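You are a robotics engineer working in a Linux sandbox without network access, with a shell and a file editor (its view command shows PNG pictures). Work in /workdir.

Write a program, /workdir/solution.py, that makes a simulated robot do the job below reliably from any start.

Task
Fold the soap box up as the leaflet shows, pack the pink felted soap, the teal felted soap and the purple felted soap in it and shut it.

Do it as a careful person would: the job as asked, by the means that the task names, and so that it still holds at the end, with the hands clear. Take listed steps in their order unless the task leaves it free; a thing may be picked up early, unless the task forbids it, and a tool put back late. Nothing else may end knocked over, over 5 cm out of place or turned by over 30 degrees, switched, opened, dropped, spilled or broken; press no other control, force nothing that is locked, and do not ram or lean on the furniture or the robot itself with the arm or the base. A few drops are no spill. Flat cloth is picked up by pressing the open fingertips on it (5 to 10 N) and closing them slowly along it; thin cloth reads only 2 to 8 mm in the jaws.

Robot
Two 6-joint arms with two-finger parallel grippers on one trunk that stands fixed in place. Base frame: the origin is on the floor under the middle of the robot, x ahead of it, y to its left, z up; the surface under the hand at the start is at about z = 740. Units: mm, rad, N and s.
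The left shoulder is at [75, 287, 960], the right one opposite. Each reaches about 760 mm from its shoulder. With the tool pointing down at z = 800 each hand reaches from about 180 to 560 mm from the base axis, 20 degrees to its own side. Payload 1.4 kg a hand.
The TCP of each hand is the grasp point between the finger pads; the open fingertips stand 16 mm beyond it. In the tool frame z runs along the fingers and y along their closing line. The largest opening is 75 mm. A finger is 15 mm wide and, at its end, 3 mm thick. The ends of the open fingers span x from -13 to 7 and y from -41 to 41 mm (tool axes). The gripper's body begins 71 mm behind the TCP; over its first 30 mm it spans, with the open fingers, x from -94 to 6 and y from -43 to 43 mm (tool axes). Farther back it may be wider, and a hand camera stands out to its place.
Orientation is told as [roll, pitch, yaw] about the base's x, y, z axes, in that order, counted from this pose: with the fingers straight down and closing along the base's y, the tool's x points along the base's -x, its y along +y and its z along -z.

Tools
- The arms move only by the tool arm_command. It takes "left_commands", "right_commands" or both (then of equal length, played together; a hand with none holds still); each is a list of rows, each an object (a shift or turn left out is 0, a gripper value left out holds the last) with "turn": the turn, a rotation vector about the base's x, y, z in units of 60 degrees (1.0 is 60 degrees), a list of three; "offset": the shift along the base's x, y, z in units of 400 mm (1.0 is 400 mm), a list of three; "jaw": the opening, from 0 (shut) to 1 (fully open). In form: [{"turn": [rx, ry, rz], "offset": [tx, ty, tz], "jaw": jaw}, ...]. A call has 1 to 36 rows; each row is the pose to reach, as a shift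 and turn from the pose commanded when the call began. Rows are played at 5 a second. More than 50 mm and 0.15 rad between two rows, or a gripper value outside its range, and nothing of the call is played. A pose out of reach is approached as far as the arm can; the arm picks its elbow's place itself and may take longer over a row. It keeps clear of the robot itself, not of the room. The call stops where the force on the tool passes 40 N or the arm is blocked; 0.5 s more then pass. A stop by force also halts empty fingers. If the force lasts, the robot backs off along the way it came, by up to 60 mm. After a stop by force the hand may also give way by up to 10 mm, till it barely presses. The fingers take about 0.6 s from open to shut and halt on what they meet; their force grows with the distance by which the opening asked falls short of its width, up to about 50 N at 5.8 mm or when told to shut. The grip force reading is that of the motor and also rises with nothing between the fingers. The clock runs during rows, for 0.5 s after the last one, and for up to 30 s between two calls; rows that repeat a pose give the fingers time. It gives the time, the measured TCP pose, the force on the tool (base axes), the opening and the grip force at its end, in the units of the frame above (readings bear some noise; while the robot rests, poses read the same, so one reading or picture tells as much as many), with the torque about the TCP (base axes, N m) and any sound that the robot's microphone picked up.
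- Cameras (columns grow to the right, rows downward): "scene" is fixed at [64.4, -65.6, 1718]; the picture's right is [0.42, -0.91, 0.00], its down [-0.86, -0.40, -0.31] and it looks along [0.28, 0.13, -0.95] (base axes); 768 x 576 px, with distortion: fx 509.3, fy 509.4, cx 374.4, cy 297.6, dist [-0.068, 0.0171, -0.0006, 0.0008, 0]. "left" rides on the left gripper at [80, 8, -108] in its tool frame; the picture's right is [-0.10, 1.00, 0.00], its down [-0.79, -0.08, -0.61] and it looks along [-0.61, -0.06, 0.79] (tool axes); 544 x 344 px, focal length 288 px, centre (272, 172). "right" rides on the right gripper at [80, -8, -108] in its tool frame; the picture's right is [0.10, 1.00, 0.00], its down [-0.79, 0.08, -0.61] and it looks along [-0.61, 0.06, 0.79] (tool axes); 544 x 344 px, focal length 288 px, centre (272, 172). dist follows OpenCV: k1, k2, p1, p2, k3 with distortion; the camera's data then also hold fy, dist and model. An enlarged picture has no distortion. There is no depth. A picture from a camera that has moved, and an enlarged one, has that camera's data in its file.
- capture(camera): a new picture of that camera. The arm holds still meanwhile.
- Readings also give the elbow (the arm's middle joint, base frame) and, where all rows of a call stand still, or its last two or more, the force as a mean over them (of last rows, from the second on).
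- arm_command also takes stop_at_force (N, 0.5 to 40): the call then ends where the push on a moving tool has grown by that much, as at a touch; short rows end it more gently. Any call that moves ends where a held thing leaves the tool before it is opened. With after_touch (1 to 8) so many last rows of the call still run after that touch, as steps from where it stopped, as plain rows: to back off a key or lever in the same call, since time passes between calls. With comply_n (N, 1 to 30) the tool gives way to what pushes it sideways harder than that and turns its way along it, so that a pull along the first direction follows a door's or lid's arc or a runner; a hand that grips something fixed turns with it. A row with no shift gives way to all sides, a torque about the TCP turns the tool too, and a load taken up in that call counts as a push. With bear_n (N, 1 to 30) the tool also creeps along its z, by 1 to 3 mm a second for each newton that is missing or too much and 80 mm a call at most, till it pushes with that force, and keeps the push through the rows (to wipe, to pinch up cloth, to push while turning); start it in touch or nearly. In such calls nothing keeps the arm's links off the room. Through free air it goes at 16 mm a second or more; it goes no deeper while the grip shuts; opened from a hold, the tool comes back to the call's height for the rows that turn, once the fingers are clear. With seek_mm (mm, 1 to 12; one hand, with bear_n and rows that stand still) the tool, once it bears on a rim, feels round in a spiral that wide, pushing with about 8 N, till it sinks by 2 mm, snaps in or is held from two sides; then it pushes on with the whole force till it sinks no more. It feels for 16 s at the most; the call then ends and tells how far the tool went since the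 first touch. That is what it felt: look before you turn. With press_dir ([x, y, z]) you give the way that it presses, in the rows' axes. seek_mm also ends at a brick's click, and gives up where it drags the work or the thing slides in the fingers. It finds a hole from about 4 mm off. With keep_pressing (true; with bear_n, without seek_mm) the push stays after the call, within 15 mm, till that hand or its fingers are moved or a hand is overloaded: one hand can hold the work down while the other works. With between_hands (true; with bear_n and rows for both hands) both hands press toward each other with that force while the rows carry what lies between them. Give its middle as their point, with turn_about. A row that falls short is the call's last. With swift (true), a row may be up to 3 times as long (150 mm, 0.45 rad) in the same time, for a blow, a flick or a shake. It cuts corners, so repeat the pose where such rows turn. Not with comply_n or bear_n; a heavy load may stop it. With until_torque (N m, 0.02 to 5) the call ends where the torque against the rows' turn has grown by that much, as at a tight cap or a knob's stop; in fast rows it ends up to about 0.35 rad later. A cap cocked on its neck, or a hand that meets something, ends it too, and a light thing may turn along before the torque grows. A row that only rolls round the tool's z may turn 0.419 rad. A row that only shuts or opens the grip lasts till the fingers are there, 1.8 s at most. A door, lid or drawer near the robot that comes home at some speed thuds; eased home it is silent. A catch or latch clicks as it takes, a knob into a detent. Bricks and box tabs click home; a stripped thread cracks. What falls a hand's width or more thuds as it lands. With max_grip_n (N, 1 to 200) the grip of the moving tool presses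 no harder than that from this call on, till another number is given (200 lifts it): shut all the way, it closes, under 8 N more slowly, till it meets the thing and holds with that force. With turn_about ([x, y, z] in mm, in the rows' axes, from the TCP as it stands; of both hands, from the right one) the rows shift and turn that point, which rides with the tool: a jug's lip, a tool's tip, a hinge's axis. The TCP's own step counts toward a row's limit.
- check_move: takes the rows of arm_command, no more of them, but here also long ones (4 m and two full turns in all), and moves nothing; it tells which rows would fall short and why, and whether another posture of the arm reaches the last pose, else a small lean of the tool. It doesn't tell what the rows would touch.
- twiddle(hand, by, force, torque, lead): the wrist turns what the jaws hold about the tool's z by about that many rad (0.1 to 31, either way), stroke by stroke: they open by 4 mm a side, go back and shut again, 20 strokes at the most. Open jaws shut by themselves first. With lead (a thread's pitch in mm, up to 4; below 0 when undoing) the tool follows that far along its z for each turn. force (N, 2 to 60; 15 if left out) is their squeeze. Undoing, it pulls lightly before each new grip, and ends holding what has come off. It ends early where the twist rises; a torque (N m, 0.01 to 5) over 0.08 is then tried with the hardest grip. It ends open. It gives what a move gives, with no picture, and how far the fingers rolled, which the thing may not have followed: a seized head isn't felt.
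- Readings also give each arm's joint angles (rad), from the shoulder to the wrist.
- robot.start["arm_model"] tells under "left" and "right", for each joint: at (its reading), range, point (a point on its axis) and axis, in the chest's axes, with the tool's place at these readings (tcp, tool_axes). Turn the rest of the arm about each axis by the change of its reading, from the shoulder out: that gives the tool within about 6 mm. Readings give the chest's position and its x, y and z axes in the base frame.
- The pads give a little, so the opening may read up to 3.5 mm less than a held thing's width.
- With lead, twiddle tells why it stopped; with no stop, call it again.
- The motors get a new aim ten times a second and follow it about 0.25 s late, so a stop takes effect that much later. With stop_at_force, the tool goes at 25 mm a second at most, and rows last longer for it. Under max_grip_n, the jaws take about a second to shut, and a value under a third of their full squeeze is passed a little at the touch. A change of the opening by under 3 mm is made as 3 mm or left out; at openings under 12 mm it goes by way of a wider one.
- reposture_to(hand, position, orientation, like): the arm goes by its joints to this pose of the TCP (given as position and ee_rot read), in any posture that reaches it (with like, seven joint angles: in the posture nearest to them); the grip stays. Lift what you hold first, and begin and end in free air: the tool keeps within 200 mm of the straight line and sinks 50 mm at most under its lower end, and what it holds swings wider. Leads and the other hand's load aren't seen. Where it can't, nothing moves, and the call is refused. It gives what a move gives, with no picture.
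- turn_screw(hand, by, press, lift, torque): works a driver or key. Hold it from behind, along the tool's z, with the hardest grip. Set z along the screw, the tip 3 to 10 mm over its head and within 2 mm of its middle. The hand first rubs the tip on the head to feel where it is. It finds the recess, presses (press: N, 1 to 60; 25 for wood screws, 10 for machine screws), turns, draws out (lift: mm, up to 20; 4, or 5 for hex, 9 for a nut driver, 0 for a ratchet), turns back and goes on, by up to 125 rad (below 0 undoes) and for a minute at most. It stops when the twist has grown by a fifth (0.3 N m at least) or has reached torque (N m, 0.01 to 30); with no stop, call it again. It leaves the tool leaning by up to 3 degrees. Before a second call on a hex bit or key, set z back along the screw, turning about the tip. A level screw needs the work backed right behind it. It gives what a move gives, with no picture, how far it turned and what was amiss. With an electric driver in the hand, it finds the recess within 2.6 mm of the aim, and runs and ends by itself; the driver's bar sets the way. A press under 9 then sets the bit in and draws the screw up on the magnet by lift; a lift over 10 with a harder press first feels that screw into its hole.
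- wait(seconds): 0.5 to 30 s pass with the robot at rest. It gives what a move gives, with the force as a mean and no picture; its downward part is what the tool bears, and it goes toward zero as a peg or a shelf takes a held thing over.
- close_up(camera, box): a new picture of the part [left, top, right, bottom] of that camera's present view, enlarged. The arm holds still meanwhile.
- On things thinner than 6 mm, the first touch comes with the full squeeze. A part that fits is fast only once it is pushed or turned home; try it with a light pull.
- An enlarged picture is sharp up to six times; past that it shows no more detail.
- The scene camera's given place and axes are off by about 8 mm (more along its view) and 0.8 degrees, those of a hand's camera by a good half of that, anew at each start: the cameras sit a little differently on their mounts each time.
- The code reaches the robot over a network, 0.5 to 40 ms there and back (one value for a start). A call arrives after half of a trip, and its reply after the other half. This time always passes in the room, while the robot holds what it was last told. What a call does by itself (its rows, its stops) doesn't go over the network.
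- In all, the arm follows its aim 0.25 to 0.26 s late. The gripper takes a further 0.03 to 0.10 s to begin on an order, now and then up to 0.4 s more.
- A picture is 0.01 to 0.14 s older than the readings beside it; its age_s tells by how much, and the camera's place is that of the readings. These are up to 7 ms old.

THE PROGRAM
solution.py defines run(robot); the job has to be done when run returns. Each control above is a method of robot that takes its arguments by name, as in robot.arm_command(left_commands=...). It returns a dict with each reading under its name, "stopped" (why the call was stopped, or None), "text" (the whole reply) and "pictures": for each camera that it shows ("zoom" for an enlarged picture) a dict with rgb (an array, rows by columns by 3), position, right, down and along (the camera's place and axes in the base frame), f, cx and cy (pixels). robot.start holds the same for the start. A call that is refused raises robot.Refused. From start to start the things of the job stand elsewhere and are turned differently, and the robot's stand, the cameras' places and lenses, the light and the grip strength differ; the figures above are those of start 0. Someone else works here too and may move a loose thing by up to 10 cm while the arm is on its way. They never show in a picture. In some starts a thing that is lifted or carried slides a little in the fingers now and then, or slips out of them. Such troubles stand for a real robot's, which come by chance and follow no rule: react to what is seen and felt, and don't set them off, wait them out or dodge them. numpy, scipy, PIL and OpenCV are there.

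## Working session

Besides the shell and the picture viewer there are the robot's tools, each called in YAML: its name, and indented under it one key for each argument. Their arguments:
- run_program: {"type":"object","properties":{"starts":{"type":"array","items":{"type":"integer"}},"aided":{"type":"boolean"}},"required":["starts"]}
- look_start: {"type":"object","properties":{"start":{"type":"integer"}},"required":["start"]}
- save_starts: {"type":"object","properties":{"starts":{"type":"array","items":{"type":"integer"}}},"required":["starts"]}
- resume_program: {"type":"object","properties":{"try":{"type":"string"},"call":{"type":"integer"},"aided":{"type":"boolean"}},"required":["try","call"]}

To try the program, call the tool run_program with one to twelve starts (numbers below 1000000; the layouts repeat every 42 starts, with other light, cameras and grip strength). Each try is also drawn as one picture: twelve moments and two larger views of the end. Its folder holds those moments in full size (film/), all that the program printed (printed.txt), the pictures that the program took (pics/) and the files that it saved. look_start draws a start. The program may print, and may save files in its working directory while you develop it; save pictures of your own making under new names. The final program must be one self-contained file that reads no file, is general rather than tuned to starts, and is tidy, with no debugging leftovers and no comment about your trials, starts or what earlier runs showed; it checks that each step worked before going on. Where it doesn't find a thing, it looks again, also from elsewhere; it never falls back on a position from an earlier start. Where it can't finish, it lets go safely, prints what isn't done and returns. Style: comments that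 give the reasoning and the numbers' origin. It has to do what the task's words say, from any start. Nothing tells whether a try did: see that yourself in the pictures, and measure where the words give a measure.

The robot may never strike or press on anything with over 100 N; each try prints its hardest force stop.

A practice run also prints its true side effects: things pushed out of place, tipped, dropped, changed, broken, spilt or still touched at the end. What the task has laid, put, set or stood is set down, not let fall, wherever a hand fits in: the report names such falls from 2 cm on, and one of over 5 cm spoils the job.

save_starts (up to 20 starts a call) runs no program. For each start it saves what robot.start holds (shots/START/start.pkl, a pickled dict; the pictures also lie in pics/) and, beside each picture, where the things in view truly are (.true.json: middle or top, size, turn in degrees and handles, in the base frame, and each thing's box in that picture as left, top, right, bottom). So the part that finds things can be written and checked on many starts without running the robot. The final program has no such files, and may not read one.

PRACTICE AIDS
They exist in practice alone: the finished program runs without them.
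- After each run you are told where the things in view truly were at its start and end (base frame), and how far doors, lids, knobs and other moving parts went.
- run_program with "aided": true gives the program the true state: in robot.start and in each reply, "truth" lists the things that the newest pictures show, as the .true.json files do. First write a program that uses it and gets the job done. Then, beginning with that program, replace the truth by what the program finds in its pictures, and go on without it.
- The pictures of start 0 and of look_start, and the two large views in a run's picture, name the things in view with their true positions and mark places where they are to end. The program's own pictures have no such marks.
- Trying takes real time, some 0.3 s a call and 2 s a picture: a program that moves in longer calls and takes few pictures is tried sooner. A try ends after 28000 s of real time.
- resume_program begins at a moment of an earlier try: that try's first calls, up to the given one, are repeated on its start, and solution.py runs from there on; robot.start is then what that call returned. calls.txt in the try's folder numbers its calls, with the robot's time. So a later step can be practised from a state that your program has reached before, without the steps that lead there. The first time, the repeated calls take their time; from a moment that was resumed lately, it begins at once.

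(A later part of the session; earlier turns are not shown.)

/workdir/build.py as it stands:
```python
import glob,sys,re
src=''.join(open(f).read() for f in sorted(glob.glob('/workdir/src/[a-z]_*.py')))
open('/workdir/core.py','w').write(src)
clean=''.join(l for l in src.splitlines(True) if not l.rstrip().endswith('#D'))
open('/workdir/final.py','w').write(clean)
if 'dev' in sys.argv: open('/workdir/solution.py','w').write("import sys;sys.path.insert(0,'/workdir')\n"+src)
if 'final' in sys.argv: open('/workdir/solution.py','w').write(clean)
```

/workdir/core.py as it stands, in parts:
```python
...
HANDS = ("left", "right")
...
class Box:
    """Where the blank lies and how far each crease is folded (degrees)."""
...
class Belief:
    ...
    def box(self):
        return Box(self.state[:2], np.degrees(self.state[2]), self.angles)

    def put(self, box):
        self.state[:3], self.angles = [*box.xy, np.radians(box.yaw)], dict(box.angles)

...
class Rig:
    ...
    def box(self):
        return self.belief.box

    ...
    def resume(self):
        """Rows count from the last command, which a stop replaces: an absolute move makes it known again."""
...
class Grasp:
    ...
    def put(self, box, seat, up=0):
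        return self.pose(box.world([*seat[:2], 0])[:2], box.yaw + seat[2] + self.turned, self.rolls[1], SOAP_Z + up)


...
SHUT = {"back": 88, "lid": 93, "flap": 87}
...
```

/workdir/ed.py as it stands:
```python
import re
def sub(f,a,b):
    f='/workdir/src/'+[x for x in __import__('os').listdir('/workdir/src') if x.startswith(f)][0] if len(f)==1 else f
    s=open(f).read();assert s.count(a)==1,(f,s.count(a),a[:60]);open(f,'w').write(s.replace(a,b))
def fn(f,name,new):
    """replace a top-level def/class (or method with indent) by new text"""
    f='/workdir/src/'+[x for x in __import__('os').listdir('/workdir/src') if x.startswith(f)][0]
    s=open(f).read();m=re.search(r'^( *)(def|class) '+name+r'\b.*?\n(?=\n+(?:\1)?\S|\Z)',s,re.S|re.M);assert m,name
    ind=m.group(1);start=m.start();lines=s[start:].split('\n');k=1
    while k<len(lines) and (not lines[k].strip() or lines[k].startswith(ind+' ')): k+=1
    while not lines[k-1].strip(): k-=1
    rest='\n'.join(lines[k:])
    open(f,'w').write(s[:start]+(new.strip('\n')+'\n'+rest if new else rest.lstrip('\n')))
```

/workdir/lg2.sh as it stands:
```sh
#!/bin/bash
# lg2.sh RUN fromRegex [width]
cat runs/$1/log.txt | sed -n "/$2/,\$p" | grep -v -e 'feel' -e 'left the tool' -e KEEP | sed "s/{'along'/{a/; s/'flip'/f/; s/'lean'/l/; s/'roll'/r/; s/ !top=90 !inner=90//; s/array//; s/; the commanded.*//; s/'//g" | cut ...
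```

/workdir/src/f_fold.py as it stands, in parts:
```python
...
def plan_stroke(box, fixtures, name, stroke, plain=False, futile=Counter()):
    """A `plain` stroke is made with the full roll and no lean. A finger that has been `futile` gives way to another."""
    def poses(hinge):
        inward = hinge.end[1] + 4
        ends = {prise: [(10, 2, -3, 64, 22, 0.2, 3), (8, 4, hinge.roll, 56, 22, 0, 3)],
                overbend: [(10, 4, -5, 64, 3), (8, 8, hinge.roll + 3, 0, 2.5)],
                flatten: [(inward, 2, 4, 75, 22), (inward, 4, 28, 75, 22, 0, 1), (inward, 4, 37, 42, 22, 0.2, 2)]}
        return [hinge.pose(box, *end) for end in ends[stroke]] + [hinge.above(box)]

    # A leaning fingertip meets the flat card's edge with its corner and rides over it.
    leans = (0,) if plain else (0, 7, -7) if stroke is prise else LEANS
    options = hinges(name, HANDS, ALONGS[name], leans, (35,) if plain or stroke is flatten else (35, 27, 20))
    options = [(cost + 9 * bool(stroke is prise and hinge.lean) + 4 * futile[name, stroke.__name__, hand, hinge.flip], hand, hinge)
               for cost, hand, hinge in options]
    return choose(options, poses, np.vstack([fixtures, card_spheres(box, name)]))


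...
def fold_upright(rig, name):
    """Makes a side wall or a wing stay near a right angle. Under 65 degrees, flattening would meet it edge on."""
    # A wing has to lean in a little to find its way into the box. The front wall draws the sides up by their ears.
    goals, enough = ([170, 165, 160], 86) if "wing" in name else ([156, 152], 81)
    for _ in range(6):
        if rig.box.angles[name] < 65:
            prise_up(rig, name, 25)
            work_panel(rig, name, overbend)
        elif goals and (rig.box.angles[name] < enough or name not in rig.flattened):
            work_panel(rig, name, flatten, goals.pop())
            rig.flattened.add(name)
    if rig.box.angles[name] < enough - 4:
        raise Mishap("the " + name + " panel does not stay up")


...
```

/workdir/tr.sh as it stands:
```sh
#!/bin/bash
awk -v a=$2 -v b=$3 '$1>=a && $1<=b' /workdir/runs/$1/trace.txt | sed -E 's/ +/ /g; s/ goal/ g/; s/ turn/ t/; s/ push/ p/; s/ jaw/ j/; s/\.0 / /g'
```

```bash
cd /workdir; ./lg2.sh 102_start51 'STEP 7' 150 | grep -v "^plan" | head -90
```

```text
STEP 7 the back wall
857   seen 363 179 2   0.92 | (363 179 2) 
R flap l 1 0 11 10N,9,10 8N,8,10 7N,9,9 8N,8,8 8N,8,7
883   seen 364 178 2 flap=23  0.93 | (363 177 2) flap=23
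904 back up (363 177 2) back=89 lid=8 flap=2
912   seen 363 178 2 flap=44  0.93 | (363 177 2) back=4 lid=-1 flap=42
STEP 8 the near wing
915   seen 362 179 2   0.90 | (363 177 2) 
R near wing l 1 0 14 7N,10,14 8N,8,13 10N,8,12 8N,7,10 7N,7,9
940   seen 364 178 1 NW=25  0.90 | (364 176 1) NW=26
R near wing l 1 0 13 10N,9,11 9N,8,9 6N,6,6 8N,3,2 9N,0,-6
966   seen 364 176 -2 NW=42  0.90 | (364 174 -2) back=6 NW=44
969   seen 362 175 -2   0.95 | (364 174 -2) 
985   seen 369 176 -2 NW=64  0.91 | (371 173 -2) NW=65
1001   seen 373 175 -3 NW=63  0.94 | (375 173 -3) top=88
1004   seen 375 175 -2   0.94 | (375 173 -3) 
1019   seen 382 172 -3 NW=63  0.92 | (383 170 -3) 
1022   seen 381 172 -3   0.94 | (383 170 -3) 
1038   seen 386 172 -4 NW=64  0.93 | (389 170 -4) 
1040   seen 388 173 -4   0.94 | (389 170 -4) 
room 1 18.9 20 (([385., 125.]), -4.0)
1044   seen 387 173 -4   0.87 | (389 170 -4) 
1057   seen 385 124 -4 near=86  0.94 | (386 120 -4) 
1060   seen 385 122 -4   0.93 | (386 120 -4) 
1076   seen 397 116 -5 NW=63  0.92 | (398 115 -5) 
1079   seen 396 118 -5   0.94 | (398 115 -5) 
1095   seen 400 116 -6 NW=63  0.91 | (402 114 -6) 
MISHAP 1095 the near wing panel does not stay up
1100   seen 402 117 -6   0.93 | (402 114 -6) 
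1103   seen 401 115 -6   0.96 | (402 114 -6) 
1119   seen 409 115 -6 NW=63  0.91 | (410 111 -6) 
1122   seen 408 114 -6   0.92 | (410 111 -6) 
1138   seen 418 114 -7 NW=64  0.92 | (419 110 -7) 
1141   seen 419 113 -7   0.91 | (419 110 -7) 
1157   seen 426 109 -8 NW=63  0.82 | (426 106 -8) 
1159   seen 425 109 -8   0.85 | (426 106 -8) 
room 1 18.2 18.1 (([385., 125.]), -4.0)
1163   seen 425 108 -8   0.80 | (426 106 -8) 
1174   seen 386 124 -4 near=86  0.93 | (387 120 -4) 
1177   seen 384 123 -5   0.94 | (387 120 -4) 
1193   seen 390 122 -5 NW=63  0.93 | (392 119 -5) 
1196   seen 391 121 -5   0.93 | (392 119 -5) 
1212   seen 397 118 -6 NW=63  0.92 | (398 115 -6) 
1215   seen 396 118 -6   0.93 | (398 115 -6) 
1230   seen 407 118 -6 NW=63  0.91 | (407 114 -6) 
MISHAP 1230 the near wing panel does not stay up
1235   seen 407 118 -6   0.93 | (407 114 -6) 
1238   seen 407 116 -6   0.95 | (407 114 -6) 
1254   seen 417 114 -7 NW=63  0.90 | (417 111 -7) 
1257   seen 415 114 -7   0.92 | (417 111 -7) 
1273   seen 420 115 -8 NW=63  0.92 | (420 110 -8) 
1275   seen 420 114 -8   0.92 | (420 110 -8) 
room 1 18.0 19.2 (([385., 125.]), -4.0)
1279   seen 420 113 -8   0.85 | (420 110 -8) 
1294   seen 386 127 -4 near=86  0.93 | (386 123 -4) 
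1297   seen 385 125 -4   0.93 | (386 123 -4) 
1311   seen 392 122 -5 NW=63  0.93 | (393 119 -5) 
1314   seen 390 122 -5   0.93 | (393 119 -5) 
1330   seen 397 121 -6 NW=63  0.94 | (399 118 -6) 
1333   seen 399 121 -6   0.95 | (399 118 -6) 
1349   seen 406 120 -6 NW=64  0.91 | (407 117 -6) 
1352   seen 405 120 -6   0.92 | (407 117 -6) 
1367   seen 412 119 -7 NW=64  0.91 | (414 116 -7) 
MISHAP 1367 the near wing panel does not stay up
1372   seen 413 120 -7   0.93 | (414 116 -7) 
1375   seen 413 118 -7   0.93 | (414 116 -7) 
1391   seen 424 116 -7 NW=64  0.87 | (425 112 -7) 
1393   seen 424 116 -7   0.92 | (425 112 -7) 
room 1 17.7 19.6 (([385., 125.]), -4.0)
1397   seen 424 115 -7   0.85 | (425 112 -7) 
1413   seen 388 123 -4 near=86  0.93 | (388 119 -4) 
1416   seen 386 122 -4   0.94 | (388 119 -4) 
1432   seen 393 122 -5 NW=64  0.92 | (395 118 -5) 
1435   seen 394 121 -5   0.92 | (395 118 -5) 
1451   seen 401 119 -5 NW=64  0.93 | (402 116 -5) 
1454   seen 400 119 -5   0.92 | (402 116 -5) 
1470   seen 407 120 -6 NW=64  0.93 | (408 115 -6) 
1473   seen 408 118 -6   0.94 | (408 115 -6) 
1489   seen 413 116 -6 NW=65  0.93 | (414 113 -6) 
1492   seen 412 116 -6   0.92 | (414 113 -6) 
1508   seen 420 116 -6 NW=64  0.91 | (421 112 -6) 
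MISHAP 1508 the near wing panel does not stay up
1513   seen 421 116 -6   0.92 | (421 112 -6) 
1514   seen 421 116 -6   0.92 | (421 112 -6) 
room 1 18.5 20 (([385., 125.]), -4.0)
1518   seen 421 115 -6   0.85 | (421 112 -6) 
1532   seen 387 124 -4 near=86  0.93 | (388 120 -4) 
1535   seen 387 122 -4   0.94 | (388 120 -4) 
1550   seen 393 121 -4 NW=65  0.93 | (394 117 -5) 
1553   seen 392 120 -5   0.93 | (394 117 -5) 
```

```bash
cd /workdir; ./lg2.sh 102_start51 'STEP 8' 150 | grep "^plan the near wing" | sort | uniq -c | sort -rn | head -5 | cut -c1-120; ./lg2.sh 102_start51 'STEP 8' 150 | sed -n '/^1535/,/STEP 10/p'; ./tr.sh 102_start51 1060 1076; grep -h -B1 -E "seen.* (NW|FW)=(6|7)[0-9] " runs/102_start*/log.txt | grep -v -e "^--" -e TEXT | cut -c1-110 | head -50
```

```text
      3 plan the near wing 18.5 left {a: 215, f: -1, l: 0, r: 27}
      3 plan the near wing 11.4 left {a: 200, f: 1, l: 0, r: 27}
      2 plan the near wing 18.2 left {a: 215, f: -1, l: 0, r: 27}
      2 plan the near wing 11.8 left {a: 200, f: 1, l: 0, r: 27}
      1 plan the near wing 9.6 left {a: 200, f: -1, l: 0, r: 35}
1535   seen 387 122 -4   0.94 | (388 120 -4) 
1550   seen 393 121 -4 NW=65  0.93 | (394 117 -5) 
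plan the near wing 18.5 left {a: 215, f: -1, l: 0, r: 27}
1553   seen 392 120 -5   0.93 | (394 117 -5) 
1569   seen 399 119 -5 NW=64  0.93 | (399 115 -5) 
plan the near wing 11.8 left {a: 200, f: 1, l: 0, r: 27}
1572   seen 399 118 -5   0.92 | (399 115 -5) 
1588   seen 405 116 -6 NW=65  0.92 | (406 113 -6) 
plan the near wing 9.3 left {a: 200, f: -1, l: 0, r: 35}
1591   seen 404 116 -6   0.91 | (406 113 -6) 
1607   seen 409 115 -7 NW=66  0.88 | (411 112 -7) NW=67
plan the near wing 9.6 left {a: 200, f: -1, l: 0, r: 35}
1618 flat 160 [31.9  4.7] [12.  12.3] (412 110 -8 tilt 6) NW=144
1624   seen 411 114 -8 NW=86  0.94 | (412 110 -8) NW=86
plan the near wing 11.8 left {a: 200, f: -1, l: -15, r: 35}
1627   seen 411 115 -8   0.91 | (412 110 -8) 
1638 flat 165 [40.7  5.1] [21.9  9.9] (412 111 -8 tilt 7) NW=168
1644   seen 411 116 -8 NW=100  0.93 | (412 110 -8) NW=100
STEP 9 the far wing
1646   seen 411 114 -8   0.95 | (412 110 -8) 
room 7 12.4 20 (([370., 125.]), 0.0)
plan moving the box 34.7 left {a: 0, f: -1, l: 0, r: 35}
1650   seen 411 113 -8   0.88 | (412 110 -8) 
1663   seen 373 123 -0 near=86  0.95 | (374 118 0) 
plan the far wing 10.6 left {a: 200, f: -1, l: 0, r: 35}
1666   seen 375 122 -0   0.95 | (374 118 0) 
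R far wing l -1 0 11 10N,13,10 7N,13,10 9N,10,7 7N,9,4 6N,7,1
1692   seen 371 122 1 FW=23  0.96 | (371 118 1) FW=21
plan the far wing 14.4 left {a: 200, f: -1, l: 0, r: 35}
R far wing l -1 0 10 10N,12,8 7N,11,8 6N,9,5 10N,6,-2 10N,6,-2
1718   seen 372 124 2 FW=35  0.96 | (373 120 2) FW=34
plan the far wing 5.6 left {a: 215, f: 1, l: 0, r: 35}
1721   seen 372 123 2   0.89 | (373 120 2) 
1736   seen 376 124 3 FW=74  0.89 | (377 119 2) FW=74
plan the far wing 16.8 left {a: 215, f: 1, l: 0, r: 35}
1747 flat 160 [40.8  3.4] [20.9 10. ] (377 119 2 tilt 6) FW=158
1753   seen 376 123 3 FW=94  0.90 | (377 119 3) FW=94
STEP 10 the flap
1061 stand_up l g -72 200 9 off -3 -1.6 -0.5 t -0.3 0.5 -0.2 F 0 0 0 p 0.3 0.1 -0.2 j 42/42.6 0N |3|
1066 stand_up l g -73 200 4 off -4.2 0.7 -0.4 t 0.3 0.6 -0.1 F 0 0 -2 p 0.9 -0.6 -3.5 j 42/42.6 0N |9|
1067 stand_up l g -77.3 200 8.3 off -5.9 -0.2 -3.7 t 0.3 1.3 0.1 F 0 0 -2 p -0.1 0.2 1.3 j 12/11.8 2N |3|
1068 pinch l g -77.3 200 8.3 off -3.9 0.2 -3 t 0.3 1 -0.1 F 0 0 -2 p -0.2 0.2 0.9 j 0/2.3 54N |3|
1069 bend l g -78.3 200 4.3 off 20.8 2.6 6.9 t 0.1 -4.8 0.2 F 0 0 -2.5 p -3.3 -1 -8.6 j 0/2.7 54N |12|
1071 bend l g -80.6 200 4.9 off 3.3 0.5 -0.3 t -0 -0.6 0.5 F 0 0 -1 p -0.5 0.2 -0.1 j 0/2.3 54N |3|
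1072 draw_out l g -80.6 200 4.9 off -7.8 -2.1 -1 t -0.7 1.1 -0.1 F 0 0 -1 p 0.7 0.1 -0.8 j 56/56.2 0N |1|
1073 draw_out l g -89.1 198.3 59 off -0.4 -0.5 -0.5 t -0.3 0.1 -0.1 F 0 0 0 p -0 0.2 0.5 j 56/56.2 0N |3|
828   seen 461 161 4 NW=60 !top=90 !inner=90 !FBE=97 0.94 | (462 157 4) back=8 NW=61
plan the near wing 16.1 left {'along': 215, 'flip': -1, 'lean': 0, 'roll': 27}
843   seen 465 161 3 NW=66 !top=90 !inner=90 !FBE=97 0.94 | (467 157 3) NW=66
887   seen 415 126 -4  !top=90 !inner=90 !FBE=97 0.91 | (416 123 -4) back=9
903   seen 419 127 -4 NW=68 !top=90 !inner=90 !FBE=97 0.91 | (418 124 -4) NW=69
1025   seen 411 127 -1 FW=67 !top=90 !inner=90 !FBE=97 0.94 | (411 124 -1) FW=67
1064   seen 415 124 -4  !top=90 !inner=90 !FBE=97 0.94 | (414 122 -4) 
1080   seen 415 125 -4 FW=67 !top=90 !inner=90 !FBE=97 0.94 | (414 122 -4) FW=67
969   seen 362 175 -2   0.95 | (364 174 -2) 
985   seen 369 176 -2 NW=64  0.91 | (371 173 -2) NW=65
plan the near wing 19.1 left {'along': 215, 'flip': -1, 'lean': 0, 'roll': 27}
1001   seen 373 175 -3 NW=63  0.94 | (375 173 -3) top=88
1004   seen 375 175 -2   0.94 | (375 173 -3) 
1019   seen 382 172 -3 NW=63  0.92 | (383 170 -3) 
1022   seen 381 172 -3   0.94 | (383 170 -3) 
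1038   seen 386 172 -4 NW=64  0.93 | (389 170 -4) 
1060   seen 385 122 -4   0.93 | (386 120 -4) 
1076   seen 397 116 -5 NW=63  0.92 | (398 115 -5) 
1079   seen 396 118 -5   0.94 | (398 115 -5) 
1095   seen 400 116 -6 NW=63  0.91 | (402 114 -6) 
1103   seen 401 115 -6   0.96 | (402 114 -6) 
1119   seen 409 115 -6 NW=63  0.91 | (410 111 -6) 
1122   seen 408 114 -6   0.92 | (410 111 -6) 
1138   seen 418 114 -7 NW=64  0.92 | (419 110 -7) 
1141   seen 419 113 -7   0.91 | (419 110 -7) 
1157   seen 426 109 -8 NW=63  0.82 | (426 106 -8) 
1177   seen 384 123 -5   0.94 | (387 120 -4) 
1193   seen 390 122 -5 NW=63  0.93 | (392 119 -5) 
1196   seen 391 121 -5   0.93 | (392 119 -5) 
1212   seen 397 118 -6 NW=63  0.92 | (398 115 -6) 
1215   seen 396 118 -6   0.93 | (398 115 -6) 
1230   seen 407 118 -6 NW=63  0.91 | (407 114 -6) 
1238   seen 407 116 -6   0.95 | (407 114 -6) 
1254   seen 417 114 -7 NW=63  0.90 | (417 111 -7) 
1257   seen 415 114 -7   0.92 | (417 111 -7) 
1273   seen 420 115 -8 NW=63  0.92 | (420 110 -8) 
1297   seen 385 125 -4   0.93 | (386 123 -4) 
1311   seen 392 122 -5 NW=63  0.93 | (393 119 -5) 
1314   seen 390 122 -5   0.93 | (393 119 -5) 
1330   seen 397 121 -6 NW=63  0.94 | (399 118 -6) 
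1333   seen 399 121 -6   0.95 | (399 118 -6) 
1349   seen 406 120 -6 NW=64  0.91 | (407 117 -6) 
1352   seen 405 120 -6   0.92 | (407 117 -6) 
1367   seen 412 119 -7 NW=64  0.91 | (414 116 -7) 
1375   seen 413 118 -7   0.93 | (414 116 -7) 
1391   seen 424 116 -7 NW=64  0.87 | (425 112 -7) 
1416   seen 386 122 -4   0.94 | (388 119 -4) 
1432   seen 393 122 -5 NW=64  0.92 | (395 118 -5) 
1435   seen 394 121 -5   0.92 | (395 118 -5) 
1451   seen 401 119 -5 NW=64  0.93 | (402 116 -5) 
```

```bash
cd /workdir; python3 - <<'E'
from ed import *
sub('f','''    """A `plain` stroke is made with the full roll and no lean. A finger that has been `futile` gives way to another."""
''','''    """A `plain` stroke is made with the full roll and no lean.

    A finger that has been `futile` gives way to another, and a short roll to the full one.
    """
''')
sub('f','''    options = [(cost + 9 * bool(stroke is prise and hinge.lean) + 4 * futile[name, stroke.__name__, hand, hinge.flip], hand, hinge)
               for cost, hand, hinge in options]
''','''    misses = {finger: futile[name, stroke.__name__, *finger] for finger in itertools.product(HANDS, (1, -1))}
    options = [(cost + 9 * bool(stroke is prise and hinge.lean) + 4 * misses[hand, hinge.flip]
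                + 4 * (hinge.roll < 35) * min(sum(misses.values()), 3), hand, hinge) for cost, hand, hinge in options]
''')
sub('f','''Under 65 degrees, flattening would meet it edge on."""''','''Near 60 degrees, flattening would meet it edge on."""''')
sub('f','''    for _ in range(6):
        if rig.box.angles[name] < 65:
''','''    for done in range(7):
        if rig.box.angles[name] < 66 - done:
''')
E
python3 -V; sed -i 's/futile\[name, stroke.__name__, \*finger\]/futile[(name, stroke.__name__, *finger)]/' src/f_fold.py; python3 build.py dev; ls runs/102_start55/*.pkl | grep -v '/v'; cat > a.py <<'E'
rig.belief.angles |= SHUT
rig.belief.put(Box((392,217),-6,rig.box.angles))
rig.resume()
E
echo '{"attempts":5,"resume":"102/stop","step":12,"code":"a.py"}' > cfg.json; cat runs/102_start55/calls.txt | sed -n '985,990p'
```

```text
Python 3.13.15
runs/102_start55/raised463.pkl
runs/102_start55/raised499.pkl
runs/102_start55/rolled535.pkl
runs/102_start55/s0.pkl
runs/102_start55/s1.pkl
runs/102_start55/s10.pkl
runs/102_start55/s11.pkl
runs/102_start55/s2.pkl
runs/102_start55/s3.pkl
runs/102_start55/s4.pkl
runs/102_start55/s5.pkl
runs/102_start55/s6.pkl
runs/102_start55/s7.pkl
runs/102_start55/s8.pkl
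runs/102_start55/s9.pkl
runs/102_start55/stop.pkl
985 1824.6 s arm_command
986 1826.6 s arm_command
987 1829.1 s arm_command
988 1836.3 s arm_command
989 1836.3 s close_up
990 1836.5 s close_up
```

```bash
cd /workdir; python3 build.py final; wc solution.py; head -50 solution.py; grep -nE "log\(|truth|keep\(|dev|trace\(|seen\(|open\(|pickle" solution.py; python3 -m pyflakes solution.py 2>&1 | head; python3 -c "import solution"; awk 'length>130' solution.py | wc -l
```

```text
  2683  16847 127234 solution.py
"""Folds the soap box as its leaflet shows, packs the three soaps and shuts it.

The card's outline is fitted to every picture. That tells where the box lies and how far each crease
is folded, and it calibrates the arms and cameras. A crease keeps about 0.63 of the angle at which it
was held for some seconds, less 5 degrees, so every panel is bent well past its place.
"""
import contextlib
import functools
import itertools
import re
from collections import Counter, namedtuple

import cv2
import numpy as np
from scipy.ndimage import gaussian_filter, map_coordinates, maximum_filter1d
from scipy.spatial.distance import cdist
from scipy.spatial.transform import Rotation

HANDS = ("left", "right")
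TABLE = 740.0
EX, EY, EZ = np.eye(3)


class GiveUp(Exception):
    """A step has failed and cannot be repaired."""


class Mishap(Exception):
    """Something went otherwise than planned: back off, look again and repeat the step."""


def vec(*x):
    return np.array(x, float)


def unit(x):
    return np.asarray(x, float) / np.linalg.norm(x)


def sin(deg):
    return np.sin(np.radians(deg))


def cos(deg):
    return np.cos(np.radians(deg))


def level(deg):
    return vec(cos(deg), sin(deg), 0)

295:    red = np.log(rgb[:, 0] / rgb[:, 1])
419:    on_card = abs(np.log(light[:, 2:-6] / light[:, 6:-2])) / 0.25 * (own > 0.04) * (other > 0.04)
747:        rgb = np.log(np.nan_to_num([view.sample(view.rgb[..., k], px) for k in range(3)]) + 2)
python3.13: No module named pyflakes
2
```

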